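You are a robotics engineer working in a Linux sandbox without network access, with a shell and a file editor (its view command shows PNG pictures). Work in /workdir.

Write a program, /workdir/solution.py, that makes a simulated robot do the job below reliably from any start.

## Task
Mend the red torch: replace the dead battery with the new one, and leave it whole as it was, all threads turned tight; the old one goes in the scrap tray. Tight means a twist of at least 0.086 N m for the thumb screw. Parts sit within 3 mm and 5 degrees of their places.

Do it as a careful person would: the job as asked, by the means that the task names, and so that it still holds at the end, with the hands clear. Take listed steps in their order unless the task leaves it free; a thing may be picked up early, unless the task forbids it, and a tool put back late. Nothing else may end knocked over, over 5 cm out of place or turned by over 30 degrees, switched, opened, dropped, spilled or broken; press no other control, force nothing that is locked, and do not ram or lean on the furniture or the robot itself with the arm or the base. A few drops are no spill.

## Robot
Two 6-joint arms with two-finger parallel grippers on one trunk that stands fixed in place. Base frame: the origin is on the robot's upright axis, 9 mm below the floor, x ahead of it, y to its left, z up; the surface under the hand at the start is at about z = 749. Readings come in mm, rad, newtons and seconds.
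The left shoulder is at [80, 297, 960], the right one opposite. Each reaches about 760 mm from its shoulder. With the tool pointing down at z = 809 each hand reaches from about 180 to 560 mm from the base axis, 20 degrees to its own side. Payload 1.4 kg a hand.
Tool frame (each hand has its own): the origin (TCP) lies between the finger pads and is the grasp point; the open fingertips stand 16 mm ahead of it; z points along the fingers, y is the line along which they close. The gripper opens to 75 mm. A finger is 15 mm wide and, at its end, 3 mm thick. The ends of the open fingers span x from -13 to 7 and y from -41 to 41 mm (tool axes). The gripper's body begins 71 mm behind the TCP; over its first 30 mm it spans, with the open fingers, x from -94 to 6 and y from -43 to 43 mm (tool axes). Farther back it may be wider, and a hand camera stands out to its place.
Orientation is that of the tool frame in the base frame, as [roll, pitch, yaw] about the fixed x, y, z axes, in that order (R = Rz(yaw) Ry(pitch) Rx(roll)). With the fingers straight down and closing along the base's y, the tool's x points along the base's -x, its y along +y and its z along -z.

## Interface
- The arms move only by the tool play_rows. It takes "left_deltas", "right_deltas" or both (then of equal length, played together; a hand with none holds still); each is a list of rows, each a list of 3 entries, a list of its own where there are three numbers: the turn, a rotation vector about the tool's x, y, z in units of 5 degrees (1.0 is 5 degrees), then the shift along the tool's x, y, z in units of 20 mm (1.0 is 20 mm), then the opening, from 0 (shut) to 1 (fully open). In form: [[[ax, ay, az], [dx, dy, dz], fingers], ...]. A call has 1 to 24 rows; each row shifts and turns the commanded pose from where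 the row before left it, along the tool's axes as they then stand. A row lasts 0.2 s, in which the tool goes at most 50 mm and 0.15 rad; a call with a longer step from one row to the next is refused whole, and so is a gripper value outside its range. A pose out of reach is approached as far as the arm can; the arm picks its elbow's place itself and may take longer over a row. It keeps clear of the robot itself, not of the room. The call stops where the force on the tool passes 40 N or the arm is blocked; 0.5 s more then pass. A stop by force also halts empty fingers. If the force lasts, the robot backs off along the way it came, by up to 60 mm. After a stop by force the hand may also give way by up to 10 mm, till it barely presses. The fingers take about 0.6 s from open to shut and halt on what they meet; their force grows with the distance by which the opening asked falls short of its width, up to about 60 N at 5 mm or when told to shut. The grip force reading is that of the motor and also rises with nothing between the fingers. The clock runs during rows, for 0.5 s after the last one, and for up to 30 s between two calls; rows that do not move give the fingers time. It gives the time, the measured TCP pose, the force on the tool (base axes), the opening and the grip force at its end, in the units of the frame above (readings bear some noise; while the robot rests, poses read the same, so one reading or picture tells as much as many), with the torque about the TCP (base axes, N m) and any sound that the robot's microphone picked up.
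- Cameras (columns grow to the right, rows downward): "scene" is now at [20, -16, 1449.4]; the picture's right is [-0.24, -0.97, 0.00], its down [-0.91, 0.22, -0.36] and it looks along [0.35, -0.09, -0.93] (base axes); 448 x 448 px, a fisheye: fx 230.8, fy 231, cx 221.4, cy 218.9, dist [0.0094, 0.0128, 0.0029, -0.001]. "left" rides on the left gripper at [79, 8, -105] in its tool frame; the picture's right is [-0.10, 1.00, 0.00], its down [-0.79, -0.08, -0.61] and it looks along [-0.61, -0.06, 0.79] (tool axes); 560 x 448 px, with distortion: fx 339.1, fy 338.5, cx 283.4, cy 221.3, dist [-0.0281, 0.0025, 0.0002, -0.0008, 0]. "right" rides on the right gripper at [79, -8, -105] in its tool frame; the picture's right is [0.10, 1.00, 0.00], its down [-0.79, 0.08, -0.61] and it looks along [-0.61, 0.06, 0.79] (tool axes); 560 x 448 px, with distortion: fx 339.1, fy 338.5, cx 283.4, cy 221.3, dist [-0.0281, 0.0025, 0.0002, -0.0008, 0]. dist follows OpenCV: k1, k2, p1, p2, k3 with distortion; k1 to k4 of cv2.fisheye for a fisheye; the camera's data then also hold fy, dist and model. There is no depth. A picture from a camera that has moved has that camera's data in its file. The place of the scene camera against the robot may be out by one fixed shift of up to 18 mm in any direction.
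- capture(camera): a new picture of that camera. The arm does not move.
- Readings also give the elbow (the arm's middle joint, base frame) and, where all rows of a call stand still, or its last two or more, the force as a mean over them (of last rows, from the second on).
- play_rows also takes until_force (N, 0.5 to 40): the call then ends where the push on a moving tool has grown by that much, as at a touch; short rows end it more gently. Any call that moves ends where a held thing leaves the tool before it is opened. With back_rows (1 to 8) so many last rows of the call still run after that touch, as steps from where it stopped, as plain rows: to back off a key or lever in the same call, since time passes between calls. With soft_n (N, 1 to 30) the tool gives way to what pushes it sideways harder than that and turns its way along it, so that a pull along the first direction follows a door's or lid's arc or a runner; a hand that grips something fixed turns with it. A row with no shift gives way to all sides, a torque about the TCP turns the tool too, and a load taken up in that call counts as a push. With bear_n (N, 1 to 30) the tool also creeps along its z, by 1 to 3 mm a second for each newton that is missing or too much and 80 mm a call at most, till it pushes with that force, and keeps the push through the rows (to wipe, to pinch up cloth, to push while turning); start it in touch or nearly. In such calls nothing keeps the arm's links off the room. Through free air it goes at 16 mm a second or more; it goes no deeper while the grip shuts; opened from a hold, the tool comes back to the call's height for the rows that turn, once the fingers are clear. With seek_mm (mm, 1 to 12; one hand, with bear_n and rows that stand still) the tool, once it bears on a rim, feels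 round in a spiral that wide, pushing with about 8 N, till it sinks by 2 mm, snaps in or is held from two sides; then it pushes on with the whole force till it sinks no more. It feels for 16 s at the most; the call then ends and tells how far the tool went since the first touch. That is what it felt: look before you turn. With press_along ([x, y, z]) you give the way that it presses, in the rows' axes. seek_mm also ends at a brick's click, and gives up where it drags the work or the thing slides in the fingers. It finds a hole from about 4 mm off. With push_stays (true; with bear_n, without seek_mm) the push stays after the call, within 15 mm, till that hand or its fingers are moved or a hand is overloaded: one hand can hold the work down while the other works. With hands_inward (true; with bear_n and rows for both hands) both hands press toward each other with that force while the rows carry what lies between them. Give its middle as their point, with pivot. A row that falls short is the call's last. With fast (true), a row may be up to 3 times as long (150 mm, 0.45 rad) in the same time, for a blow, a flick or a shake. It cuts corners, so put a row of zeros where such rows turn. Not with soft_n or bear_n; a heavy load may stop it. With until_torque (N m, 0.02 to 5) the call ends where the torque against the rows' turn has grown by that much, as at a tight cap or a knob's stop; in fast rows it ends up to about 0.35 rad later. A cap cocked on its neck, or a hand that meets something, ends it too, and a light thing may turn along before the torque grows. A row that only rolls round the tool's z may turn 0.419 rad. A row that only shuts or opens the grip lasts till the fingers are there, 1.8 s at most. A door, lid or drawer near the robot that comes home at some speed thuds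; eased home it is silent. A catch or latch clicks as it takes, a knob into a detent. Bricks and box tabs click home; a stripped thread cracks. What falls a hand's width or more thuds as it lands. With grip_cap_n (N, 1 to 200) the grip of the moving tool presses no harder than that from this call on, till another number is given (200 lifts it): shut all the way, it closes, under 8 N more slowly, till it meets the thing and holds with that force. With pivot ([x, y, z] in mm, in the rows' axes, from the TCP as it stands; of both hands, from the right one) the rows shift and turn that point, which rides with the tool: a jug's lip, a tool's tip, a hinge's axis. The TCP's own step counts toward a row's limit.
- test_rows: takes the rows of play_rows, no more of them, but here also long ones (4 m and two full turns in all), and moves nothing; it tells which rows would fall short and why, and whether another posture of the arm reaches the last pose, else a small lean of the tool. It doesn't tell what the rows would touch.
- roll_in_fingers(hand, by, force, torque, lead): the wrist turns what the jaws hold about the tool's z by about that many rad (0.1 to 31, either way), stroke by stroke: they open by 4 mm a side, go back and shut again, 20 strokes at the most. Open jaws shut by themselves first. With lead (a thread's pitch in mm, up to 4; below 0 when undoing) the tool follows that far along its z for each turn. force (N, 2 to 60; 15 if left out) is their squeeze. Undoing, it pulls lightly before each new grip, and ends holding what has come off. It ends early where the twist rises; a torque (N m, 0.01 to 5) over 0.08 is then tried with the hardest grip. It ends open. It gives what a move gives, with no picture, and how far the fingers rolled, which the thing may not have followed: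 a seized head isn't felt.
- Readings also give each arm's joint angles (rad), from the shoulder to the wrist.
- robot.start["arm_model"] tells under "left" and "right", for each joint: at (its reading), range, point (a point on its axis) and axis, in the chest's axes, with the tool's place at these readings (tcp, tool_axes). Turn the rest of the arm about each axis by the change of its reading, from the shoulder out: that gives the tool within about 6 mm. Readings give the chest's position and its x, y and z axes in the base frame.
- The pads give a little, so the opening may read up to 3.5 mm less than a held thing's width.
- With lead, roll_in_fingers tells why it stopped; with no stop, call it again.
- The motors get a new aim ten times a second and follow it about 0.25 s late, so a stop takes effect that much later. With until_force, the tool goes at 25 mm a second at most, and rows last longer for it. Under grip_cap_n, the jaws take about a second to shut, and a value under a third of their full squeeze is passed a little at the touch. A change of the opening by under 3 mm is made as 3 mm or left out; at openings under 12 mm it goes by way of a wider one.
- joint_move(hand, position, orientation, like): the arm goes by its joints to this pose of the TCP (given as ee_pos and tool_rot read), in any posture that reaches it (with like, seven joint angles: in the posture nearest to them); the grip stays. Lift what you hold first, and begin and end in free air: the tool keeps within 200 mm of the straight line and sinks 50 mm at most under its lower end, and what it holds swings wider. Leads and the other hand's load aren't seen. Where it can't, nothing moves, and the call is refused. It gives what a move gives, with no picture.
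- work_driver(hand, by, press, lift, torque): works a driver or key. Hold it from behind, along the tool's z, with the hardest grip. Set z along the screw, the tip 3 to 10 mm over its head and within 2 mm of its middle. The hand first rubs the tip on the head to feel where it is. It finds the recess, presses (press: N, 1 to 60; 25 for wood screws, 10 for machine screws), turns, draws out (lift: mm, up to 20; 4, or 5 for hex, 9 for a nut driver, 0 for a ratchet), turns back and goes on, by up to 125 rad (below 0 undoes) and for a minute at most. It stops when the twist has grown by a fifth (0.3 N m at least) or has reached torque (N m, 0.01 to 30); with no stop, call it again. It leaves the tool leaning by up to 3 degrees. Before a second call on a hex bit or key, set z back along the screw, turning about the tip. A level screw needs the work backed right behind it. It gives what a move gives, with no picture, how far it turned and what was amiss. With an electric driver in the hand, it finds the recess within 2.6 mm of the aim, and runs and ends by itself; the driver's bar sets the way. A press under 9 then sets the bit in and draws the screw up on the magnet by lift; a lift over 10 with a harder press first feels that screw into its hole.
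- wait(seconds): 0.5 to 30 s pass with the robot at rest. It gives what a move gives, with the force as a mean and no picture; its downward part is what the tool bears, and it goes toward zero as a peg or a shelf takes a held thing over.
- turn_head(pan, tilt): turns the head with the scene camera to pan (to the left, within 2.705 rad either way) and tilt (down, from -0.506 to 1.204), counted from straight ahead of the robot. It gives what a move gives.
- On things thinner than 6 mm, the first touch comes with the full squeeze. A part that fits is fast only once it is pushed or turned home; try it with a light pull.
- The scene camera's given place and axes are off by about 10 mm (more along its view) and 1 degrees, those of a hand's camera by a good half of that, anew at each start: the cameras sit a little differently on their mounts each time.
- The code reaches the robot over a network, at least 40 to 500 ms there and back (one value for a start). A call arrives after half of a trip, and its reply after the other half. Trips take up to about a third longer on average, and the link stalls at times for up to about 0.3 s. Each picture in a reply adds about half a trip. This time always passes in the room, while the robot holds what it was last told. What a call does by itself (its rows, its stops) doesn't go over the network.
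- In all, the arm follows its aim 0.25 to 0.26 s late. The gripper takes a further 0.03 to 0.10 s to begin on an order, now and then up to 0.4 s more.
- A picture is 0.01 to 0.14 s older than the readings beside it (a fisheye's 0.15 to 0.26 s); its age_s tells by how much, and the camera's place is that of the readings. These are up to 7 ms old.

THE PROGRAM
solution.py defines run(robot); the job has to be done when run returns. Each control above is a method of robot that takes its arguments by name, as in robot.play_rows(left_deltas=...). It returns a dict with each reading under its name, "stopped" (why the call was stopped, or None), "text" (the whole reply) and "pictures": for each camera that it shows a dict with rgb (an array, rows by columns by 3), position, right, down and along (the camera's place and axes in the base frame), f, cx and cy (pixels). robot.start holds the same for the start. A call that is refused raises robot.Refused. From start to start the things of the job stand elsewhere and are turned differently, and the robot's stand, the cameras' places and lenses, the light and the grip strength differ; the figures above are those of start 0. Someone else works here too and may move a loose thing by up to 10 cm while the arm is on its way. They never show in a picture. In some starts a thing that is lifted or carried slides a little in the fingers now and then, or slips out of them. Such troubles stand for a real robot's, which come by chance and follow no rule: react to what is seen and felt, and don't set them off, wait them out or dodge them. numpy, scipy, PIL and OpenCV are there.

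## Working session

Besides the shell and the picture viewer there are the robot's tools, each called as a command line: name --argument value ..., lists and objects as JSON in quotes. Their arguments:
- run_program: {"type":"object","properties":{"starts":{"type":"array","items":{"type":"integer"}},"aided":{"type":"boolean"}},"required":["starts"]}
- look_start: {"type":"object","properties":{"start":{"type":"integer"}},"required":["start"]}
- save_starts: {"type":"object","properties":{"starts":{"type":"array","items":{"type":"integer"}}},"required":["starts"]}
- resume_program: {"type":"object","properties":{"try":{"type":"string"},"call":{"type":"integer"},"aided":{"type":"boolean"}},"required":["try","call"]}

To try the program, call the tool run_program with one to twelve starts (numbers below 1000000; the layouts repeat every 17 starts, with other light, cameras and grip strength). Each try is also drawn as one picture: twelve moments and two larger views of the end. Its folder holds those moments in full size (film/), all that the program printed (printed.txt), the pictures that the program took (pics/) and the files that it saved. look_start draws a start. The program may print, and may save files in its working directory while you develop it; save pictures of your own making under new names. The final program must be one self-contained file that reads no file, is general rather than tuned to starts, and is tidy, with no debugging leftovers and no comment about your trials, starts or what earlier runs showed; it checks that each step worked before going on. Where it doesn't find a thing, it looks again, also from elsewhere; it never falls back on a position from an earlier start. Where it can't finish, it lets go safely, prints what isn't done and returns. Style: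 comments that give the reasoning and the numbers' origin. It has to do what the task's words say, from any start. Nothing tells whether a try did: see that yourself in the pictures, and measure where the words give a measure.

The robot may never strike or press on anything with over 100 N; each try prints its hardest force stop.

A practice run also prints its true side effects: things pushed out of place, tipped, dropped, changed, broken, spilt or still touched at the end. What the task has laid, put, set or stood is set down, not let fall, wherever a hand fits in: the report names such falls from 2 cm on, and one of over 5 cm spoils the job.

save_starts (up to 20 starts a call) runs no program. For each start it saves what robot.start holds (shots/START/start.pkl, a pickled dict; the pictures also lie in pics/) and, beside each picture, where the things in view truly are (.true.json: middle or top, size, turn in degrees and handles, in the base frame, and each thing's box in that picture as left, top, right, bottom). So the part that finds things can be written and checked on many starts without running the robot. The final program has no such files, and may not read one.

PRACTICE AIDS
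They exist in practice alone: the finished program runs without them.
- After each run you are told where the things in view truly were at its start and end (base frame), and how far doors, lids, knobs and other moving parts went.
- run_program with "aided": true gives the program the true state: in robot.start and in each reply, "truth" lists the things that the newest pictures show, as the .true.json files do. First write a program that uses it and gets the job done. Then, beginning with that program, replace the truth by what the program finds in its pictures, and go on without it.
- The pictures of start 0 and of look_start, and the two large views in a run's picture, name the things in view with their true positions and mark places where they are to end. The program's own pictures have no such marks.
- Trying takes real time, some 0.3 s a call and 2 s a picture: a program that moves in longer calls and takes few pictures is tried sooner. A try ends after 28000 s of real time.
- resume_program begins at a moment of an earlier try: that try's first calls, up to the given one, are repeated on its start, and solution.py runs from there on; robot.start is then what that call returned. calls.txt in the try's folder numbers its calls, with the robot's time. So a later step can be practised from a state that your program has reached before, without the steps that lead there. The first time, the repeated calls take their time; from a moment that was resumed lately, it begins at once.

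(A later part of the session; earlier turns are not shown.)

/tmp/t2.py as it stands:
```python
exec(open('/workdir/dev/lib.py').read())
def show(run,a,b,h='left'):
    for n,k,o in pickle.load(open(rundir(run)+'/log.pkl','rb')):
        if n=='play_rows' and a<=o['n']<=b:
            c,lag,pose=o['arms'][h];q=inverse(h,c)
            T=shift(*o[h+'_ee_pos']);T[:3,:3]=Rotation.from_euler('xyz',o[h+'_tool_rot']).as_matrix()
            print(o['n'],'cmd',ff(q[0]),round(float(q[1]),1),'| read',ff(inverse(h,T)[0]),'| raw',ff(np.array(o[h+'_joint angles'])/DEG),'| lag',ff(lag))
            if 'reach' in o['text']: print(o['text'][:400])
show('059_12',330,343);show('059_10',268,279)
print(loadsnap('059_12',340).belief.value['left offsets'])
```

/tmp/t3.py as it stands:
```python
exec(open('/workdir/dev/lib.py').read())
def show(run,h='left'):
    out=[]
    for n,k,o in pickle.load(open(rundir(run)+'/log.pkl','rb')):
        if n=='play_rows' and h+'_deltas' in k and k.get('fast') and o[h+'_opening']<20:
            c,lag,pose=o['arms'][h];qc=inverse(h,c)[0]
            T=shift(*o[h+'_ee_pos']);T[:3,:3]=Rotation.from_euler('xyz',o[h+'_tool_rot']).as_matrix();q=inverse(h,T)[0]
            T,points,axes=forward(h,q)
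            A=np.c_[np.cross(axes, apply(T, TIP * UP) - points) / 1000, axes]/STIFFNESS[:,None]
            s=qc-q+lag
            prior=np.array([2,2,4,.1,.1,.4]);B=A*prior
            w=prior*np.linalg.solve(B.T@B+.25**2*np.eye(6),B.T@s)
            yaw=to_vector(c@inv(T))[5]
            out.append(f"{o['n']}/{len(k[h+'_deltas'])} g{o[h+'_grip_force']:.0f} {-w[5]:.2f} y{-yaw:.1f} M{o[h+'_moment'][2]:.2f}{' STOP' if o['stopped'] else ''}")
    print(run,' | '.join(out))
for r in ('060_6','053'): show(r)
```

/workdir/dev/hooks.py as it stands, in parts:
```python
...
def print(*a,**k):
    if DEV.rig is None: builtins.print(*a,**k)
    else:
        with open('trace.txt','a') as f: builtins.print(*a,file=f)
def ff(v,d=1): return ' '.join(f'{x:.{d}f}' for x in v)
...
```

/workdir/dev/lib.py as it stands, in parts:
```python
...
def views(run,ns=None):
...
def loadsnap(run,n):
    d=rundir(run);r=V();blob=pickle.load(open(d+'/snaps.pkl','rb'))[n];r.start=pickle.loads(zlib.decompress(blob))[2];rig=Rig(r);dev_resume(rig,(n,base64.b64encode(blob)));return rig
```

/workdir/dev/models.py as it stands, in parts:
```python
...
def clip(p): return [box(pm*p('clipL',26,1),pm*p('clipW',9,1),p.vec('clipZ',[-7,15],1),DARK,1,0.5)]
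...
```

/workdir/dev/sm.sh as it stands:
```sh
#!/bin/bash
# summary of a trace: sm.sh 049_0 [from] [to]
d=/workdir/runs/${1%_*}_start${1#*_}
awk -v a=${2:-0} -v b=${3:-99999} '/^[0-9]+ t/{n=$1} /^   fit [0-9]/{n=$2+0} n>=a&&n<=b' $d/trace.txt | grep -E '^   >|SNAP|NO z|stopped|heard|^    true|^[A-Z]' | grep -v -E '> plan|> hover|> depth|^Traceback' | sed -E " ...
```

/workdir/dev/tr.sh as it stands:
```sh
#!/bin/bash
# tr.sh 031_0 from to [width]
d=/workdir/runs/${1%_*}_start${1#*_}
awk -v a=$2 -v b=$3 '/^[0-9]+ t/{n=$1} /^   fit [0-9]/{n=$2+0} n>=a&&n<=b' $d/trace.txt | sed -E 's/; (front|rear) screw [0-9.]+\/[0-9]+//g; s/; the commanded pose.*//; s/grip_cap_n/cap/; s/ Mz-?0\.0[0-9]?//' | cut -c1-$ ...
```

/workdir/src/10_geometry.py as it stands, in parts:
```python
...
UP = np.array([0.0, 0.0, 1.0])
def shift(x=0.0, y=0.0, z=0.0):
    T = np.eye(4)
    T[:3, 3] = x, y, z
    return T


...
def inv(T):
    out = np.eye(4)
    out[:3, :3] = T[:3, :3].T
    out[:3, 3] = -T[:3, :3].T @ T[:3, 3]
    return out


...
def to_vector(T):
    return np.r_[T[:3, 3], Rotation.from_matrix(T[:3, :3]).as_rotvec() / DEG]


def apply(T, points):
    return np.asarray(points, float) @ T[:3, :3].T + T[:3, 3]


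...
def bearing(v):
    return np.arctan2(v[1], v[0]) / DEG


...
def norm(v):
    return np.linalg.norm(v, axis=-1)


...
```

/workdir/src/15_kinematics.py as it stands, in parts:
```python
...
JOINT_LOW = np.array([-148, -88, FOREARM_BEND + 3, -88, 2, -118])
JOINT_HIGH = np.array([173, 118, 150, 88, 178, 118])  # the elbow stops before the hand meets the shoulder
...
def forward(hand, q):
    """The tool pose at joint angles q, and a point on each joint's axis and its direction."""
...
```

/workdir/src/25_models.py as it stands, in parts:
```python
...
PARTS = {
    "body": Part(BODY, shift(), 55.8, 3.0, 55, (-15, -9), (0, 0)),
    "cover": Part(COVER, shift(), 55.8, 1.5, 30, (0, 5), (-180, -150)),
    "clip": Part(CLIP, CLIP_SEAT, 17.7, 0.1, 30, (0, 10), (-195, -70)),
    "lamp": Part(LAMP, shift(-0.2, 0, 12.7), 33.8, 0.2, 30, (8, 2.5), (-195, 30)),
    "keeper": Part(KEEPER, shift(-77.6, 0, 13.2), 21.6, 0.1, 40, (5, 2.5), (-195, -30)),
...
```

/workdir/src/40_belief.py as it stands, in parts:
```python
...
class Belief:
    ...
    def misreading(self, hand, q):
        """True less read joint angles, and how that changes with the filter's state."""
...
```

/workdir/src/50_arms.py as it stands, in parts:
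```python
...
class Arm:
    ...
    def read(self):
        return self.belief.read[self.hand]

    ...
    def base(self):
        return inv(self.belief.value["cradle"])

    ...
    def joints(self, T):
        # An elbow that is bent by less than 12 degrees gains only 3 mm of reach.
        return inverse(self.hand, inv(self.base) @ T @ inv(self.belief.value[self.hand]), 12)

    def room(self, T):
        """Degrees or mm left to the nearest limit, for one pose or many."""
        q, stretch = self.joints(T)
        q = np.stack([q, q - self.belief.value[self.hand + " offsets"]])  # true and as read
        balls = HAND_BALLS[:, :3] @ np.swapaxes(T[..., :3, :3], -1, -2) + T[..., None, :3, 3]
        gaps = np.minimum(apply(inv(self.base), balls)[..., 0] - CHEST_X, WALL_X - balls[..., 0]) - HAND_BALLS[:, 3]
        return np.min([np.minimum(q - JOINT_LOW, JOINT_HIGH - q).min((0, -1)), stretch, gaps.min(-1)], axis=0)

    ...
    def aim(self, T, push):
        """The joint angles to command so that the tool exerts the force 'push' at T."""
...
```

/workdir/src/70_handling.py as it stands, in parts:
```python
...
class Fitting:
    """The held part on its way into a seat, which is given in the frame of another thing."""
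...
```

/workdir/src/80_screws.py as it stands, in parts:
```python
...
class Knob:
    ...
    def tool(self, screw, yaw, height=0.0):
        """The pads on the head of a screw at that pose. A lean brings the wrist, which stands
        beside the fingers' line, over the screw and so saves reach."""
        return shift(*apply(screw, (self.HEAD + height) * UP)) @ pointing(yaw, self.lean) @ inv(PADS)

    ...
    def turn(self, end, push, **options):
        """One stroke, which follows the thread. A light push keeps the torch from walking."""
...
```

```bash
cd /workdir && dev/sm.sh 061_6; sed -i "s/^for r in .*/for r in sys.argv[1:]: show(r)/" /tmp/t3.py; cp /tmp/t3.py dev/tw.py; python3 dev/tw.py 061_6 | sed -E 's/ -?0\.[0-9]+ y/ y/g'; dev/sm.sh 062_12;  dev/tr.sh 062_12 418 472 170 | grep -v "^   fit.*cradle"
```

```text
# 573 14 resumed|front screw left 32 -56.27 79.73|twist -0.02 2.71|twist -0.02 2.85|twist 0.02 2.22|twist -0.01 2.14|twist -0.01 1.52|twist 0.01 1.51|twist -0.02 0.91|twist -0.02 0.78|twist 0.04 0.44|638 push[-23.2 -10.0 3.5] 'stopped': 'stopped in row 4 (left hand): the torque grew by the amount as|twist -0.04 0.27|proof 0.2 0.1 0.2 0.2 0.3 0.19|# 652 15 front screw|rear screw left 0 -100.03 131.97|twist 0.09 3.15|proof 0.1 0.1 0.1 0.0 0.1 2.87|twist 0.08 2.59|proof 0.1 -0.0 0.0 -0.1 0.0 2.37|twist 0.08 2.07|twist 0.04 1.6|twist 0.06 1.01|twist 0.08 0.8|twist 0.05 0.63|719 push[-0.5 19.1 -10.8] 'stopped': 'stopped in row 7 (left hand): the torque grew by the amount as|twist -0.1 0.29|proof 0.2 0.2 0.1 0.1 0.2 -0.02|# 733 16 rear screw|slid 5.63|slid -0.27|# 748 17 torch in its cradle as it lay|T case cover -0.7 13.8 60.0 yaw 0 tilt 0 40 79|T grip clip -35.6 61.4 44.0 yaw 0 tilt 0 33 55|T thumb screw 39.5 -1.8 59.0 yaw -26 tilt 0 36 81|T torch body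 -0.7 13.8 37.0 yaw 0 tilt 0 1 73|# 752 end|
061_6 580/6 g28 y0.1 M-0.02 | 586/6 g28 y0.1 M0.11 | 592/6 g28 y0.2 M0.04 | 598/6 g28 y0.1 M0.06 | 604/6 g27 y0.1 M0.10 | 610/6 g28 y0.3 M0.12 | 616/6 g27 y0.1 M0.07 | 622/6 g28 y0.1 M0.08 | 630/6 g28 y0.5 M0.10 | 638/6 g28 12.71 y57.2 M-0.06 STOP | 645/1 g42 y1.4 M0.18 | 646/1 g42 y0.9 M0.15 | 647/1 g42 y1.4 M0.18 | 648/1 g42 y1.8 M0.22 | 649/1 g42 y2.2 M0.16 | 661/10 g27 y1.2 M0.09 | 666/1 g43 y1.1 M0.11 | 667/1 g43 y1.1 M0.11 | 668/1 g43 y1.2 M0.07 | 669/1 g42 y1.1 M0.09 | 670/1 g43 y1.0 M0.08 | 676/10 g29 y1.2 M0.09 | 683/1 g43 y1.1 M0.12 | 684/1 g42 y0.6 M0.07 | 685/1 g43 y0.8 M0.05 | 686/1 g42 y0.6 M0.05 | 687/1 g42 y1.0 M0.06 | 692/10 g28 y1.2 M0.08 | 698/10 g28 y0.9 M0.06 | 703/10 g28 y1.1 M0.08 | 708/10 g29 y1.2 M0.07 | 713/10 g28 y1.0 M0.03 | 719/10 g28 16.57 y104.1 M-0.09 STOP | 726/1 g43 y1.9 M0.23 | 727/1 g44 y1.8 M0.18 | 728/1 g44 y1.4 M0.13 | 729/1 g43 y1.5 M0.15 | 730/1 g44 y2.0 M0.18
# 328 7 resumed|NO 359l 0.29 new battery|NO 359l 0.44 new battery|NO 359l 0.29 new battery|NO 364l 0.32 new battery|NO 364l 0.45 new battery|NO 364l 0.32 new battery|down 20.67|battery 5 17.39|battery 10 -1.32|battery 15 -2.88|off seat new battery True -0.3 -1.0 0.9 -0.7 -0.0 -0.1|# 379 8 new battery|down 2.77|down 1.77|off seat keeper True 0.4 0.3 1.2 -0.3 -0.1 0.6|413 push[-0.1 0.2 -17.4] 'heard': 'snap'}|off seat keeper True 0.3 0.2 0.4 -0.1 0.1 0.4|# 416 9 keeper on|Trying to put the side lamp back: the left arm is out of reach.|at play < drive < follow < move < settle < enter < bring_in < lay_in|# 431 trouble|slid 3.17|down 1.42|down 1.31|off seat lamp True -27.9 -5.4 0.8 -0.3 0.9 -0.4|Trying to put the side lamp back: the lamp isn't on its seat.|at lay_in|# 472 trouble|slid 3.47|down 2.35|down 1.38|off seat lamp True -24.2 -6.0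 1.3 -0.2 1.2 0.5|Trying to put the side lamp back: the lamp isn't on its seat.|at lay_in|# 499 trouble|slid 3.51|down 1.18|down 0.92|off seat lamp True -25.1 -5.4 0.5 -0.0 0.4 0.3|Trying to put the side lamp back: the lamp isn't on its seat.|at lay_in|# 528 trouble|# 528 end|
   fit 418l 0.85 z0.9 lamp 0.85/193 [-1.0 0.2 0.4 0.1 0.3 0.1]
419 t557 L2  tip[-315.3 70.7 14.8] r[29.8 -1.9 -0.1] push[-0.0 0.0 -0.8] o63.1 g0 
   fit 420l 0.87 z0.6 lamp 0.87/216 [0.4 -0.1 0.0 -0.3 -0.1 -0.2]
421 t558 L1  tip[-313.2 72.8 14.2] r[29.6 -1.7 -0.7] push[-0.1 0.1 -0.6] o63.1 g0 
422 t559 L2  tip[-313.8 72.2 2.2] r[29.6 -2.0 -0.6] push[0.1 0.1 -0.5] o63.1 g0 
423 t560 L1  tip[-313.5 72.7 1.7] r[29.5 -1.8 -0.6] push[0.0 0.1 0.0] o63.1 g0 
424 t560 L1  tip[-313.3 72.3 1.6] r[29.4 -1.8 -0.6] push[0.0 0.0 0.1] o63.1 g0 
425 t561 L1  tip[-312.3 73.0 1.1] r[29.3 -1.8 -0.5] push[0.1 0.0 0.3] o63.1 g0 
426 t563 L2 cap=30 tip[-311.4 73.7 1.1] r[29.4 -1.6 -0.5] push[-0.1 -0.0 0.1] o33.4 g27 
427 t565 L2  tip[-312.0 73.4 28.5] r[29.5 -1.4 -0.3] push[-0.0 -0.2 1.1] o33.4 g27 
428 t570 L24  tip[1.0 20.7 83.2] r[2.6 3.6 0.1] push[-0.1 0.1 0.3] o33.4 g27 
429 t571 L3  tip[-6.2 -6.9 70.9] r[0.2 -0.3 -1.1] push[-0.2 0.2 1.0] o33.4 g28 
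   fit 430l 0.98 z6.6 lamp 0.98/197 [-2.3 -0.0 0.8 0.1 -4.9 0.1]
431 t572 L2  tip[-7.7 -5.3 64.5] r[0.4 -0.7 -0.8] push[2.5 1.2 0.6] o33.4 g27 
Trying to put the side lamp back: the left arm is out of reach.
   > at play < drive < follow < move < settle < enter < bring_in < lay_in
== SNAP 431 trouble (497 s)
432 t573 L3  tip[-10.8 -4.7 74.0] r[0.1 0.0 -0.2] push[0.1 -0.5 1.6] o33.4 g28 
   fit 433l 0.99 z1.0 lamp 0.99/194 [0.0 -0.0 -0.0 0.1 -0.6 0.0]
434 t574 L1  tip[-12.2 -4.7 81.4] r[-0.3 -0.1 0.1] push[0.1 -0.4 2.2] o33.4 g28 
435 t577 L11  tip[-51.1 -110.0 18.5] r[-0.5 -1.7 -0.3] push[-0.1 -0.1 1.0] o33.4 g27 
   fit 436l 0.97 z0.5 lamp 0.97/196 [0.0 0.0 -0.1 0.1 -0.0 0.0]
437 t578 L1  tip[-48.5 -110.8 9.5] r[-0.4 -1.2 -0.3] push[-0.2 0.1 -0.2] o33.4 g27 
438 t579 L2  tip[-50.1 -109.7 0.8] r[-0.2 -1.3 -0.1] push[-0.3 -0.1 -1.5] o33.4 g27 
439 t580 L1  tip[-50.1 -110.0 1.4] r[-0.3 -1.0 -0.1] push[-0.3 0.0 0.0] o33.4 g28 
440 t582 L2  tip[-50.2 -109.8 2.0] r[-0.3 -1.1 -0.1] push[-0.1 0.0 -0.3] o47.5 g0 
441 t583 L2  tip[-51.3 -108.5 45.0] r[-0.2 -1.3 -0.1] push[0.1 -0.1 0.8] o47.5 g0 
   fit 442l 0.98 z0.5 lamp 0.98/197 [-0.2 -0.0 -0.5 -0.4 0.3 0.2]
443 t584 L2  tip[-50.2 -110.3 44.6] r[-0.4 -1.1 -0.2] push[-0.1 -0.0 0.6] o55.5 g0 
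444 t585 L3  tip[-50.5 -110.9 94.8] r[-0.5 -1.1 -0.2] push[-0.0 0.0 0.0] o55.5 g0 
   > slid 3.17
   > plan lamp ('left', (0, 4, 0), (0, 0), 46, '3 -0 -0')
445 t587 L6  tip[-54.2 -110.3 42.0] r[0.3 4.1 -0.5] push[-0.1 0.1 0.4] o62.3 g0 
   fit 446l 0.99 z0.3 lamp 0.99/198 [0.3 -0.1 -0.1 -0.0 -0.0 -0.1]
447 t588 L2  tip[-53.8 -110.0 13.0] r[0.0 3.9 -0.1] push[0.1 -0.2 0.6] o62.3 g0 
   fit 448l 0.99 z0.5 lamp 0.99/225 [-0.3 -0.2 -0.1 0.1 0.0 -0.2]
449 t590 L1  tip[-54.4 -109.2 1.6] r[-0.0 4.0 -0.2] push[0.0 -0.1 0.4] o62.3 g0 
450 t590 L1  tip[-52.6 -111.6 2.0] r[-0.1 4.3 -0.1] push[-0.1 0.0 0.3] o62.3 g0 
451 t591 L1  tip[-54.6 -110.8 3.0] r[-0.3 3.7 -0.4] push[0.4 0.1 -0.4] o62.3 g0 
452 t592 L1  tip[-51.7 -109.6 3.2] r[0.1 4.4 -0.1] push[-0.1 -0.1 -0.2] o62.3 g0 
453 t594 L2 cap=30 tip[-50.4 -109.3 5.2] r[0.1 4.8 -0.1] push[-0.2 -0.1 -0.8] o33.1 g28 
454 t595 L1  tip[-51.2 -110.0 23.4] r[0.0 4.7 -0.1] push[0.1 0.0 -0.1] o33.1 g28 
455 t599 L16  tip[-11.1 -6.1 71.4] r[-0.0 -0.1 -1.2] push[-0.1 -0.2 1.1] o33.1 g28 
   fit 456l 0.99 z1.3 lamp 0.99/188 [0.3 -0.0 0.9 -0.0 -0.5 0.1]
457 t600 L3  tip[-14.7 -7.4 58.5] r[-0.1 -1.8 -1.8] push[-0.1 0.0 -0.2] o33.1 g28 
458 t601 L3  tip[-14.1 -6.3 58.2] r[-0.2 -1.3 -1.6] push[-0.4 -0.2 -0.1] o33.1 g28 
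459 t602 L3  tip[-14.3 -8.8 59.0] r[-0.2 -2.1 -1.8] push[0.1 0.1 -0.2] o33.1 g28 
460 t604 L3  tip[-14.6 -7.0 57.7] r[0.2 -1.7 -2.0] push[-0.1 0.2 0.1] o33.1 g28 
   fit 461l 0.95 z1.5 lamp 0.95/190 [0.1 0.0 -0.0 0.0 -0.9 -0.1]
462 t605 L3  tip[-12.9 -7.2 58.7] r[-0.0 -1.7 -1.3] push[-0.1 -0.1 -0.7] o33.1 g28 
463 t606 L3  tip[-11.6 -5.5 58.6] r[-0.1 -1.8 -1.5] push[-0.0 -0.1 -0.5] o33.1 g28 
464 t608 L3  tip[-13.5 -7.5 58.2] r[-0.2 -1.8 -1.5] push[0.0 0.0 -0.4] o33.1 g28 
465 t609 L3  tip[-12.6 -6.0 58.1] r[-0.0 -1.1 -1.2] push[-0.3 -0.2 -0.4] o33.1 g28 
   > hover -26.5 -6.0 2.6 -1.0 4.4 0.0
466 t610 L4  tip[-13.9 -6.5 56.9] r[-0.0 -1.5 -1.4] push[-0.3 -0.0 -2.9] o33.1 g28 
   > down 1.42
467 t611 L2  tip[-13.9 -6.6 56.8] r[-0.0 -1.6 -1.4] push[-0.3 -0.0 -3.9] o33.1 g28 
   > down 1.31
468 t612 L3  tip[-13.0 -6.6 56.7] r[-0.0 -1.3 -1.3] push[-0.3 -0.0 -5.9] o33.1 g28 
469 t613 L3  tip[-13.7 -6.3 57.8] r[-0.0 -1.2 -1.2] push[-0.0 -0.1 -0.3] o33.1 g28 
470 t615 L2  tip[-14.2 -6.2 58.0] r[-0.0 -1.1 -1.1] push[-0.1 -0.1 -0.3] o47.1 g0 
471 t616 L2  tip[-16.0 -7.6 101.4] r[-0.2 2.8 -0.1] push[-0.2 -0.0 0.6] o47.1 g0 
   fit 472l 0.98 z3.4 lamp 0.98/194 [-0.1 0.9 -1.6 0.7 -3.7 -0.5]
   > off seat lamp True -27.9 -5.4 0.8 -0.3 0.9 -0.4
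Trying to put the side lamp back: the lamp isn't on its seat.
   > at lay_in
== SNAP 472 trouble (537 s)
```

```bash
cd /workdir && sed -i "/^show('059_12'/,\$d" /tmp/t2.py && echo "show(sys.argv[1],int(sys.argv[2]),int(sys.argv[3]),*sys.argv[4:])" >> /tmp/t2.py && sed -i "s/,'| raw',ff(np.array(o\[h+'_joint angles'\])\/DEG)//; s/o\['text'\]\[:400\]/[l for l in o['text'].split('\\\\n') if 'reach' in l]/" /tmp/t2.py && cp /tmp/t2.py dev/q.py && python3 dev/q.py 062_12 427 432; python3 dev/q.py 062_12 457 459; dev/tr.sh 062_12 430 433 190 | grep fit;  dev/tr.sh 062_12 350 379 190
```

```text
427 cmd -3.2 24.8 123.8 33.3 89.9 -21.7 220.0 | read -3.1 24.3 124.3 33.5 89.9 -21.3 | lag 0.0 -0.6 -0.2 1.0 -0.0 0.1
428 cmd 28.9 73.1 21.3 82.4 88.8 -16.6 1.1 | read 28.8 74.2 17.9 84.6 88.8 -16.3 | lag 0.0 -0.6 -0.0 0.8 0.0 0.1
429 cmd 31.6 76.8 16.8 87.4 88.7 -16.2 0.2 | read 31.6 76.3 17.1 87.4 88.6 -16.0 | lag 0.0 -0.6 -0.0 0.8 0.0 0.1
431 cmd 32.1 75.9 18.2 81.4 89.9 -16.4 0.4 | read 31.7 76.6 17.8 86.8 88.9 -15.8 | lag 0.1 -0.5 -0.0 0.6 -0.1 0.2
['left hand out of reach, approached as far as the arm can: row 1 (row 1: joint 4 at its end (1 is at the shoulder); short by 6.0 mm and 0.017 rad)']
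432 cmd 31.5 73.7 20.4 85.7 89.2 -16.2 0.9 | read 31.6 72.2 24.3 84.0 89.3 -16.1 | lag 0.1 -0.5 -0.0 0.6 -0.1 0.2
457 cmd 31.2 77.8 16.8 87.9 88.1 -16.3 0.2 | read 31.4 75.2 22.1 85.3 88.3 -16.5 | lag 0.1 0.1 0.4 0.0 0.1 -0.1
458 cmd 31.3 77.8 16.8 87.9 88.3 -16.2 0.2 | read 31.3 73.1 26.2 82.7 88.4 -16.6 | lag 0.1 0.1 0.4 -0.0 0.1 -0.1
459 cmd 31.4 77.8 16.8 88.0 88.1 -16.1 0.2 | read 31.6 76.2 20.2 86.5 88.4 -16.4 | lag 0.1 0.1 0.3 -0.2 0.1 -0.2
   fit 430l 0.98 z3.2 cradle 0.98/125 [0.2 -2.1 0.9 -0.2 0.1 -0.1]; block 0.00/0; body 0.98/245
   fit 430l 0.98 z6.6 lamp 0.98/197 [-2.3 -0.0 0.8 0.1 -4.9 0.1]
   fit 433l 0.99 z2.5 cradle 0.98/123 [-1.4 -0.1 0.1 -0.0 0.1 0.0]; block 0.00/0; body 0.99/237
   fit 433l 0.99 z1.0 lamp 0.99/194 [0.0 -0.0 -0.0 0.1 -0.6 0.0]
   fit 350l 1.00 z0.5 cradle 1.00/45 [-0.1 -0.3 -0.2 -0.1 -0.0 0.0]; block 0.00/0; body 0.00/0
   fit 350l 0.89 z1.6 new battery 0.89/186 [-1.7 -0.1 0.2 0.1 -0.2 -0.2]
351 t480 L2  tip[44.2 -142.5 36.2] r[-111.7 0.2 0.2] push[0.4 0.2 -0.0] o74.9 g0 
   fit 352l 0.96 z0.2 cradle 0.96/22 [-0.0 -0.1 -0.0 -0.0 -0.0 0.0]; block 0.00/0; body 0.00/0
   fit 352l 0.95 z1.1 new battery 0.95/210 [-0.3 -0.1 -0.4 -0.1 -0.3 -0.1]
353 t482 L2  tip[43.6 -144.0 20.4] r[-112.2 0.0 0.2] push[-0.2 -0.0 0.1] o74.9 g0 
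354 t482 L1  tip[43.9 -142.2 20.9] r[-112.0 0.0 0.2] push[-0.1 -0.1 0.1] o74.9 g0 
355 t484 L2 cap=50 tip[45.0 -142.3 21.5] r[-112.2 0.0 0.6] push[-0.4 0.1 0.1] o44.5 g45 
356 t485 L1  tip[42.6 -142.0 35.4] r[-112.3 0.1 0.4] push[-0.5 -0.1 0.9] o44.5 g45 
357 t490 L24  tip[-27.7 -7.3 101.3] r[-8.7 0.1 -0.4] push[0.0 0.3 -0.6] o44.5 g45 
358 t492 L3  tip[-30.7 0.9 102.2] r[-0.3 0.4 -0.4] push[0.2 0.3 -2.3] o44.5 g45 
   fit 359l 0.90 z1.6 cradle 0.79/85 [-0.5 0.7 0.4 0.0 0.0 0.1]; block 0.00/0; body 0.96/155
   fit 359l 0.29 NO z3.1 new battery 0.29/156 [0.7 0.2 0.4 0.2 -0.2 -0.9]
   fit 359l 0.44 NO z1.7 new battery 0.44/124 [-1.7 0.0 -1.0 -0.0 -4.7 -0.1]
   fit 359l 0.29 NO z3.1 new battery 0.29/156 [0.7 0.2 0.4 0.2 -0.2 -0.9]
360 t495 L2  tip[-32.2 0.8 79.1] r[-0.0 0.2 -0.1] push[-0.2 -0.1 -0.2] o44.5 g44 
361 t496 L1  tip[-34.7 0.4 78.1] r[0.0 -0.2 -0.2] push[-0.1 -0.1 0.2] o44.5 g45 
362 t496 L1  tip[-29.9 1.6 84.4] r[0.0 0.6 -0.1] push[0.0 0.1 -2.1] o44.5 g45 
363 t497 L1  tip[-31.4 2.0 80.3] r[0.0 0.3 -0.1] push[-0.1 -0.1 -0.7] o44.5 g45 
   fit 364l 0.98 z0.8 cradle 0.95/82 [-0.1 0.1 0.3 -0.0 0.0 -0.0]; block 0.00/0; body 0.99/162
   fit 364l 0.32 NO z3.0 new battery 0.32/154 [0.5 0.1 0.6 0.2 -0.0 -0.9]
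   fit 364l 0.45 NO z3.4 new battery 0.45/181 [-9.3 -0.0 0.4 0.0 14.6 -0.0]
   fit 364l 0.32 NO z3.0 new battery 0.32/154 [0.5 0.1 0.6 0.2 -0.0 -0.9]
365 t500 L1  tip[-33.3 2.0 78.0] r[-0.4 -0.1 -0.3] push[0.2 -0.1 -0.5] o44.5 g45 
366 t501 L1  tip[-32.4 1.6 77.8] r[0.0 0.1 -0.2] push[0.0 -0.0 -0.5] o44.5 g45 
367 t502 L1  tip[-33.9 0.9 74.7] r[-0.4 -0.2 -0.4] push[0.0 -0.1 0.6] o44.5 g45 
368 t502 L1  tip[-34.0 1.7 75.8] r[0.1 -0.2 -0.3] push[0.1 -0.0 0.2] o44.5 g45 
   > hover -1.1 0.8 33.5 -0.0 0.2 0.3
369 t504 L4  tip[-33.3 1.0 63.0] r[-0.1 -0.1 -0.3] push[-0.0 -0.1 0.5] o44.5 g44 
   > down 20.67
370 t505 L2  tip[-32.4 0.3 63.2] r[-0.3 0.6 0.0] push[-0.2 -0.0 -1.9] o44.1 g43 
371 t506 L3  tip[-31.7 2.3 60.7] r[-0.1 1.0 0.3] push[-0.1 -0.0 -4.3] o44.1 g42 
372 t507 L2  tip[-31.5 2.2 60.4] r[-0.1 1.0 0.4] push[0.1 0.1 -5.9] o44.1 g43 
373 t508 L3  tip[-31.1 1.7 59.7] r[-0.3 0.6 0.2] push[0.4 0.2 -10.7] Mz-0.1 o44.1 g42 
   > battery 5 17.39
374 t510 L3  tip[-33.4 -1.8 41.0] r[-0.1 -0.4 -0.7] push[0.2 0.3 -9.7] o43.7 g41 
   > battery 10 -1.32
375 t511 L3  tip[-33.1 -1.0 39.4] r[0.0 0.0 -0.7] push[-0.3 0.2 -14.0] o43.7 g40 
   > battery 15 -2.88
376 t512 L4  tip[-32.9 -1.4 42.3] r[-0.0 -0.1 -0.5] push[0.3 -0.0 -0.9] o43.7 g41 
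377 t514 L2  tip[-32.7 -1.5 42.5] r[-0.0 0.0 -0.5] push[0.1 -0.0 -0.8] o57.8 g0 
378 t515 L2  tip[-33.6 -2.8 83.4] r[-0.1 -0.4 -1.0] push[0.1 0.3 1.3] o57.8 g0 
   fit 379l 0.97 z2.5 cradle 0.98/128 [-0.5 -1.4 0.3 -0.2 0.1 -0.1]; block 0.00/0; body 0.97/335
   fit 379l 0.98 z1.7 new battery 0.98/137 [-1.2 1.2 0.9 -0.5 -0.0 -0.2]
   > off seat new battery True -0.3 -1.0 0.9 -0.7 -0.0 -0.1
== SNAP 379 8 new battery (449 s)
   > plan keeper ('left', (0, 0, 0), (0, 0), 46, '-74 -0 -0')
```

```bash
cd /workdir && sed -n 1,135p src/40_belief.py && cat > /tmp/t4.py <<'EOF'
exec(open('/workdir/dev/lib.py').read())
rig=loadsnap('062_12',431);L=rig.left;b=rig.belief
f=Fitting(L,'body',PARTS['lamp'].seat);T=f.tool(13)
print(ff(to_vector(T)),L.joints(T),L.room(T));q=L.aim(T,0*UP);print(q,b.misreading('left',q)[0])
print(ff(to_vector(L.base@forward('left',q+b.misreading('left',q)[0])[0]@b.value['left'])))
print(ff(to_vector(b.value['left'])),b.value['left offsets'])
EOF
python3 /tmp/t4.py
```

```text
# ---------------------------------------------------------------------------------------------
# What the robot believes: one Kalman filter over its own errors and the poses of the things
# ---------------------------------------------------------------------------------------------

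def adjoint(T):
    """Carries a small motion (mm, degrees) from the frame T to the frame that T is given in."""
    A = np.zeros((6, 6))
    A[:3, :3] = A[3:, 3:] = T[:3, :3]
    A[:3, 3:] = np.cross(T[:3, 3], T[:3, :3].T).T * DEG
    return A


def spread(mm, degrees):
    return np.r_[np.broadcast_to(mm, 3), np.broadcast_to(degrees, 3)].astype(float)


class Belief:
    """A tree of frames with one joint covariance. A hand's frame hangs on its arm, whose true
    joint angles are the read ones plus an offset, a sag under the hand's weight and a trim that
    shifts the tool. Every picture therefore also calibrates the arm that took it."""

    PLAY = spread(0.6, 0.18)  # what that arm model leaves over: backlash and reading noise

    def __init__(self):
        self.value, self.parent, self.index, self.shape = {}, {}, {}, {}
        self.cov = np.zeros((0, 0))
        self.read, self.opening, self.load = {}, {}, dict.fromkeys(SIDE, 0.0)
        self.put("cradle", np.eye(4), spread(0, 0))
        for hand in SIDE:
            self.put(hand + " offsets", np.zeros(6), [0.7, 0.7, 0.8, 3.2, 3, 3])
            self.put(hand + " sag", np.array([0, 0.05, 0.2, 0.65, 1, 0]), [0, 0.08, 0.1, 0.2, 0.6, 0])
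            self.put(hand + " trim", np.array([4.0, 0, 3, 0, 0, 0]), spread(6, 0))
            self.put(hand, np.eye(4), self.PLAY)
            self.put(hand + " camera", camera_mount(hand), spread([3.5, 3.5, 6], 0.35), hand)
            # The trim about cancels the offsets where the tool points down straight ahead.
            tie, trim = np.eye(len(self.cov)), self.index[hand + " trim"].start
            tie[trim:trim + 3, self.index[hand + " offsets"]] = -jacobian(hand, [0, 15, 100, 65, 90, 0])[:3]
            self.cov = tie @ self.cov @ tie.T

    def put(self, name, value, sigma, parent=None):
        """Forgets all about a frame and starts it anew."""
        if name not in self.index:
            self.index[name] = slice(len(self.cov), len(self.cov) + 6)
            self.cov = np.pad(self.cov, (0, 6))
        self.value[name], self.parent[name] = value, parent
        self.cov[self.index[name]] = self.cov[:, self.index[name]] = 0
        self.loosen(name, sigma)

    def loosen(self, name, sigma, about=np.eye(4)):
        """Makes a frame less certain, along and round the axes of 'about', which is given in it."""
        i = self.index[name]
        self.cov[i, i] += adjoint(about) @ np.diag(np.square(sigma) + 1e-6) @ adjoint(about).T

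    def attach(self, name, parent, sigma):
        self.put(name, self.pose(name, parent), sigma, parent)

    def take_reading(self, hand, T, opening):
        step = to_vector(inv(self.read.get(hand, T)) @ T)
        way = norm(step[:3]) + 3 * norm(step[3:])
        if way > 0.05:
            # The play found at one place holds less the farther the hand goes from there.
            kept, i = 0.85 * np.exp(-way / 120), self.index[hand]
            self.value[hand] = from_vector(kept * to_vector(self.value[hand]))
            self.cov[i] *= kept
            self.cov[:, i] *= kept
            self.loosen(hand, self.PLAY * np.sqrt(1 - kept ** 2))
        self.read[hand], self.opening[hand] = T, opening

    def burden(self, hand, q):
        """The joints' torques from the hand's weight, some 13 N just below the wrist, and its load."""
        return -13 * torques(hand, q, WRIST + 35 * UP)[:, 2] - self.load[hand] * torques(hand, q, TIP * UP)[:, 2]

    def misreading(self, hand, q):
        """True less read joint angles, and how that changes with the filter's state."""
        trim = np.linalg.solve(jacobian(hand, q), np.diag([1.0, 1, 1, 0, 0, 0]))
        error, J = trim @ self.value[hand + " trim"], np.zeros((6, len(self.cov)))
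        # Toward full stretch the trim fades, as it moves no joint by more than 10 degrees.
        k = np.abs(error).argmax()
        if abs(error[k]) > 10:
            fade = 10 / abs(error[k])
            error, trim = fade * error, fade * (trim - np.outer(error / error[k], trim[k]))
        J[:, self.index[hand + " trim"]] = trim
        for term, slope in ((" offsets", np.eye(6)), (" sag", np.diag(self.burden(hand, q)))):
            error += slope @ self.value[hand + term]
            J[:, self.index[hand + term]] = slope
        return error, J

    def arm(self, hand):
        """Where the tool is by its reading, before play, and the Jacobian of that."""
        q = inverse(hand, self.read[hand], 1)[0]
        error, J = self.misreading(hand, q)
        T, points, axes = forward(hand, q + error)
        return T @ inv(forward(hand, q)[0]) @ self.read[hand], np.c_[np.cross(points, axes) * DEG, axes].T @ J

    def locate(self, name):
        """A frame's pose in the base frame, and how it moves there with the filter's state."""
        if name is None:
            return np.eye(4), np.zeros((6, len(self.cov)))
        T, J = self.arm(name) if name in SIDE else self.locate(self.parent[name])
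        T = T @ self.value[name]
        J[:, self.index[name]] = adjoint(T)
        return T, J

    def pose(self, name, frame="cradle"):
        """The torch's cradle is fixed to the bench, so all work is planned in its frame."""
        return inv(self.locate(frame)[0]) @ self.locate(name)[0]

    def relative(self, name, frame):
        """The pose in another frame, and its Jacobian in the thing's own axes."""
        (T, J), (F, JF) = self.locate(name), self.locate(frame)
        return inv(F) @ T, adjoint(inv(T)) @ (J - JF)

    def sigma(self, name, frame):
        J = self.relative(name, frame)[1]
        return np.sqrt(np.diag(J @ self.cov @ J.T))

    def rides_on(self, name, carriers):
        return name is not None and (name in carriers or self.rides_on(self.parent[name], carriers))

    def skin(self, name, frame):
        """Points on a thing and on all that rides on it."""
        return np.vstack([apply(self.pose(other, frame), shape.skin)
                          for other, shape in self.shape.items() if self.rides_on(other, [name])])

    def scene(self, view, without=()):
        """The hands and the things, but for those named, each with its pose seen from 'view'."""
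        shapes = {**self.shape, **{hand: gripper(hand, round(self.opening[hand]), False) for hand in SIDE}}
        return [(shape, inv(view) @ self.pose(name)) for name, shape in shapes.items() if name not in without]

    def fit(self, picture, names, enough=0.45, shapes=None, near=None):
        """Fits the named things to a picture, from the poses 'near' if given. Returns the share
        of their edges that it shows, and learns from it only if that is enough."""
        shapes = shapes or [self.shape[name] for name in names]
        poses, jacobians = zip(*(self.relative(name, picture.camera) for name in names))
        # Only the things' poses before the camera are searched. The rest of the state follows
14.6 -0.2 82.0 -0.3 -179.2 0.2 (array([ 31.46,  73.44,  25.76,  81.82,  89.72, -14.04]), np.float64(-21.06389616910087)) -21.06389616910087
[ 31.98  76.26  18.02  81.46  89.8  -16.24] [-0.53 -4.7  10.47 -5.95  0.17  2.04]
14.5 0.7 79.3 0.5 175.6 2.2
0.2 1.0 0.5 -0.1 -0.1 -0.1 [-0.54 -0.35  0.45 -0.85  0.16  2.03]
```

```bash
cd /workdir && cat > /tmp/t4.py <<'EOF'
exec(open('/workdir/dev/lib.py').read())
rig=loadsnap('062_12',431);L=rig.left;v=views('062_12',[461])[0];b=rig.belief;b.__dict__.update(v.b.__dict__)
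f=Fitting(L,'body',PARTS['lamp'].seat);T=f.tool(13)
print(ff(to_vector(T)),L.joints(T),L.room(T));self=L
point = apply(T, self.point)
pivot = shift(*point) @ turn("z", bearing(point - self.shoulder))
T = pivot @ turn("y", np.clip(self.joints(T)[1] / 4, -8, 0)) @ inv(pivot) @ T
print(L.joints(T))
q = true = self.joints(T)[0]
for _ in range(8):
    error = self.belief.misreading(self.hand, q)[0]
    q = np.clip(true - error, JOINT_LOW, JOINT_HIGH)
    print(true,error,q)
    if norm(q + error - true) > 0.01:
        reached = self.base @ forward(self.hand, q + error)[0] @ self.belief.value[self.hand]
        true = self.joints(shift(*apply(T, self.point) - apply(reached, self.point)) @ reached)[0]
print(b.value['left trim'])
EOF
python3 /tmp/t4.py; grep "> plan" runs/059_start12/trace.txt runs/062_start12/trace.txt | cut -c28-200
```

```text
12.6 0.0 85.5 0.2 175.8 -0.3 (array([ 30.9 ,  72.27,  25.76,  78.02,  88.54, -14.38]), np.float64(-0.02282133948142473)) -0.02282133948142473
(array([ 30.9 ,  72.26,  25.77,  78.01,  88.54, -14.38]), np.float64(0.002094692019454669))
[ 30.9   72.26  25.77  78.01  88.54 -14.38] [-0.51 -3.81  8.78 -5.16  0.16  2.09] [ 31.41  76.07  16.99  83.17  88.38 -16.47]
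[ 30.9   72.26  25.77  78.01  88.54 -14.38] [-0.53 -4.7  10.5  -5.99  0.16  2.07] [ 31.43  76.96  16.76  84.    88.38 -16.45]
[ 30.9   72.53  25.76  79.24  88.54 -14.38] [-0.53 -4.7  10.5  -6.    0.16  2.07] [ 31.43  77.23  16.76  85.25  88.38 -16.45]
[ 30.9   72.8   25.76  80.47  88.54 -14.38] [-0.53 -4.7  10.5  -6.02  0.16  2.07] [ 31.43  77.5   16.76  86.49  88.38 -16.45]
[ 30.9   73.09  25.76  81.68  88.54 -14.38] [-0.53 -4.7  10.5  -6.03  0.16  2.07] [ 31.43  77.79  16.76  87.71  88.38 -16.45]
[ 30.9   73.39  25.76  82.87  88.54 -14.38] [-0.53 -4.7  10.5  -6.05  0.16  2.07] [ 31.43  78.09  16.76  88.    88.38 -16.45]
[ 30.9   73.51  25.76  83.33  88.54 -14.38] [-0.53 -4.7  10.5  -6.06  0.16  2.07] [ 31.43  78.21  16.76  88.    88.38 -16.45]
[ 30.9   73.53  25.76  83.42  88.54 -14.38] [-0.53 -4.7  10.5  -6.06  0.16  2.07] [ 31.43  78.23  16.76  88.    88.38 -16.45]
[-3.33  1.63 -1.38  0.    0.    0.  ]
   > plan dead battery ('left', (0, 0, 0), (0, 0), 22, '-20 -150 0') ('right', (0, 0, 0), '', 37, '198 -126 0')
   > plan new battery ('left', (180, 56, 24), (30, 0), 2, '40 -150 -120') ('left', (0, 0, 0), '', 2, '-34 0 -0')
   > plan cover ('left', (0, 4, 0), (0, 0), 16, '-220 -70 -60')
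   > plan lamp ('left', (0, 4, 0), (0, 0), 10, '-320 70 30')
   > plan keeper ('left', (0, 0, 0), (0, 0), 30, '-100 -90 -30')
   > plan dead battery ('left', (0, 0, 0), (0, 0), 24, '-20 -170 0') ('right', (0, 0, 0), '', 37, '198 -126 -0')
   > plan dead battery ('right', (0, 0, 0), (0, 0), 37, '198 -126 -0')
   > plan new battery ('left', (180, 56, 24), (30, 0), 4, '40 -150 -120') ('left', (0, 0, 0), '', 3, '-32 1 -0')
   > plan new battery ('left', (180, 48, 24), (30, 10), 6, '20 -130 -90') ('left', (0, 0, 0), '', 29, '-32 1 -0')
   > plan new battery ('left', (180, 56, 24), (30, 0), 4, '40 -150 -120') ('left', (0, 0, 0), '', 3, '-32 1 -0')
   > plan new battery ('left', (0, 0, 0), (10, 0), 11, '-32 1 -0')
   > plan keeper ('left', (0, 0, 0), (0, 0), 46, '-74 -0 -0')
   > plan lamp ('left', (0, 4, 0), (0, 0), 23, '3 -0 -0')
   > plan lamp ('left', (0, 4, 0), (0, 0), 46, '3 -0 -0')
   > plan lamp ('left', (0, 4, 0), (0, 0), 23, '3 -0 -0')
   > plan lamp ('left', (0, 4, 0), (0, 0), 21, '3 -0 0')
```

```bash
cd /workdir && dev/tr.sh 062_12 333 349 150 | grep -v "cradle"; sed -n 135,175p src/40_belief.py; grep -h "cap_n=50 " runs/059_start*/trace.txt | grep -o " o4[0-9.]* g[0-9]*" | tr -d '\n'
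```

```text
   fit 333l 0.64 z2.3 new battery 0.64/171 [-1.0 -0.0 -1.2 -0.0 0.2 0.0]
334 t458 L2  tip[204.4 85.2 19.4] r[-1.2 56.4 -1.0] push[0.8 0.1 -0.6] o74.9 g0 
335 t459 L1  tip[205.3 85.5 17.6] r[-1.8 56.5 -0.3] push[-0.4 -0.2 0.3] o74.9 g0 
336 t459 L1  tip[206.2 82.2 21.7] r[-2.2 56.4 -0.4] push[1.4 0.2 -0.9] o74.9 g0 
337 t460 L1  tip[204.9 86.0 18.4] r[-1.8 56.4 -0.3] push[0.3 -0.1 -0.2] o74.9 g0 
338 t462 L2 cap=50 tip[204.0 85.3 16.3] r[-1.3 56.1 -0.8] push[0.2 -0.1 0.1] o44.1 g46 
339 t464 L3  tip[201.4 84.1 63.0] r[-1.0 55.4 -1.3] push[1.0 0.2 -0.4] o44.1 g46 
340 t467 L15  tip[33.5 -168.9 37.9] r[60.9 55.3 -0.9] push[0.9 0.7 -0.4] o44.1 g45 
   fit 341l 0.73 z6.4 new battery 0.73/101 [-6.3 -0.1 1.1 -0.3 1.0 -0.0]
342 t468 L1  tip[29.3 -170.8 29.4] r[61.3 54.8 -1.3] push[0.7 0.6 -1.1] o44.1 g46 
343 t469 L2  tip[26.3 -172.4 18.5] r[59.9 54.0 -0.2] push[1.5 1.3 -2.3] o44.1 g44 
344 t470 L1  tip[27.0 -172.6 19.3] r[60.0 54.1 -0.3] push[0.0 0.1 -0.2] o44.1 g45 
345 t471 L2  tip[26.7 -171.6 19.0] r[60.0 54.0 -0.2] push[-0.0 -0.1 0.0] o57.8 g0 
346 t472 L2  tip[26.2 -170.0 59.7] r[59.6 54.1 0.3] push[-0.9 -0.9 1.2] o57.8 g0 
   fit 347l 0.79 z4.1 new battery 0.79/214 [-9.1 -0.4 -0.8 0.4 1.0 -1.3]
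   > plan new battery ('left', (0, 0, 0), (10, 0), 11, '-32 1 -0')
348 t478 L24  tip[37.0 -138.9 63.4] r[-99.2 -4.1 1.4] push[0.0 0.1 0.2] o74.9 g0 
349 t479 L3  tip[43.3 -145.9 63.5] r[-111.9 -0.5 0.2] push[-0.1 -0.2 0.2] o74.9 g0 
        # Only the things' poses before the camera are searched. The rest of the state follows
        # by its correlation with them.
        J = np.vstack(jacobians)
        root = np.linalg.cholesky(J @ self.cov @ J.T + 1e-6 * np.eye(len(J)))

        def whitened(goals):
            rest = [to_vector(inv(self.pose(name, picture.camera)) @ T) for name, T in zip(names, goals)]
            return np.linalg.solve(root.T @ root + 0.01 * np.eye(len(J)), root.T @ np.concatenate(rest))

        match = Match(picture, shapes, poses, root, self.scene(self.pose(picture.camera), names), near and whitened(near))
        share = match.share * (ramp(match.filling(), 0.3, 0.6) if len(names) == 1 and match.share else 1)
        dev_fit(self, picture, names, match, root @ match.z, share, enough)  #DEV
        if share >= enough:
            gain = np.linalg.solve(root, J @ self.cov).T
            self.cov = self.cov - gain @ (np.eye(len(J)) - np.linalg.inv(match.information)) @ gain.T
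            self.cov = (self.cov + self.cov.T) / 2
            self.correct(gain @ match.z)
            # A large correction is not quite linear: a second step lands on the fitted poses.
            self.correct(gain @ whitened(match.poses))
        return share

    def refit(self, picture, name, guesses, sigma, about=np.eye(4), enough=0.5):
        """Fits a thing from several guesses at its pose in its parent's frame, and keeps the best."""
        parent, old = self.parent[name], (self.value[name], self.cov.copy())

        def share(guess, enough=np.inf):
            self.put(name, guess, spread(0.1, 0.1), parent)
            self.loosen(name, sigma, about)
            return self.fit(picture, [name], enough)

        if share(max(guesses, key=share), enough) >= enough:
            return True
        self.value[name], self.cov = old
        return False

    def correct(self, step):
        for name, i in self.index.items():
            old = self.value[name]
            self.value[name] = old + step[i] if old.ndim == 1 else old @ from_vector(step[i])


 o43.5 g51 o43.5 g51 o43.5 g51 o43.5 g51 o43.7 g46 o43.7 g46 o43.6 g54 o43.7 g54 o43.6 g54 o43.7 g54 o43.7 g46 o43.9 g45 o43.7 g46 o43.7 g47
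```

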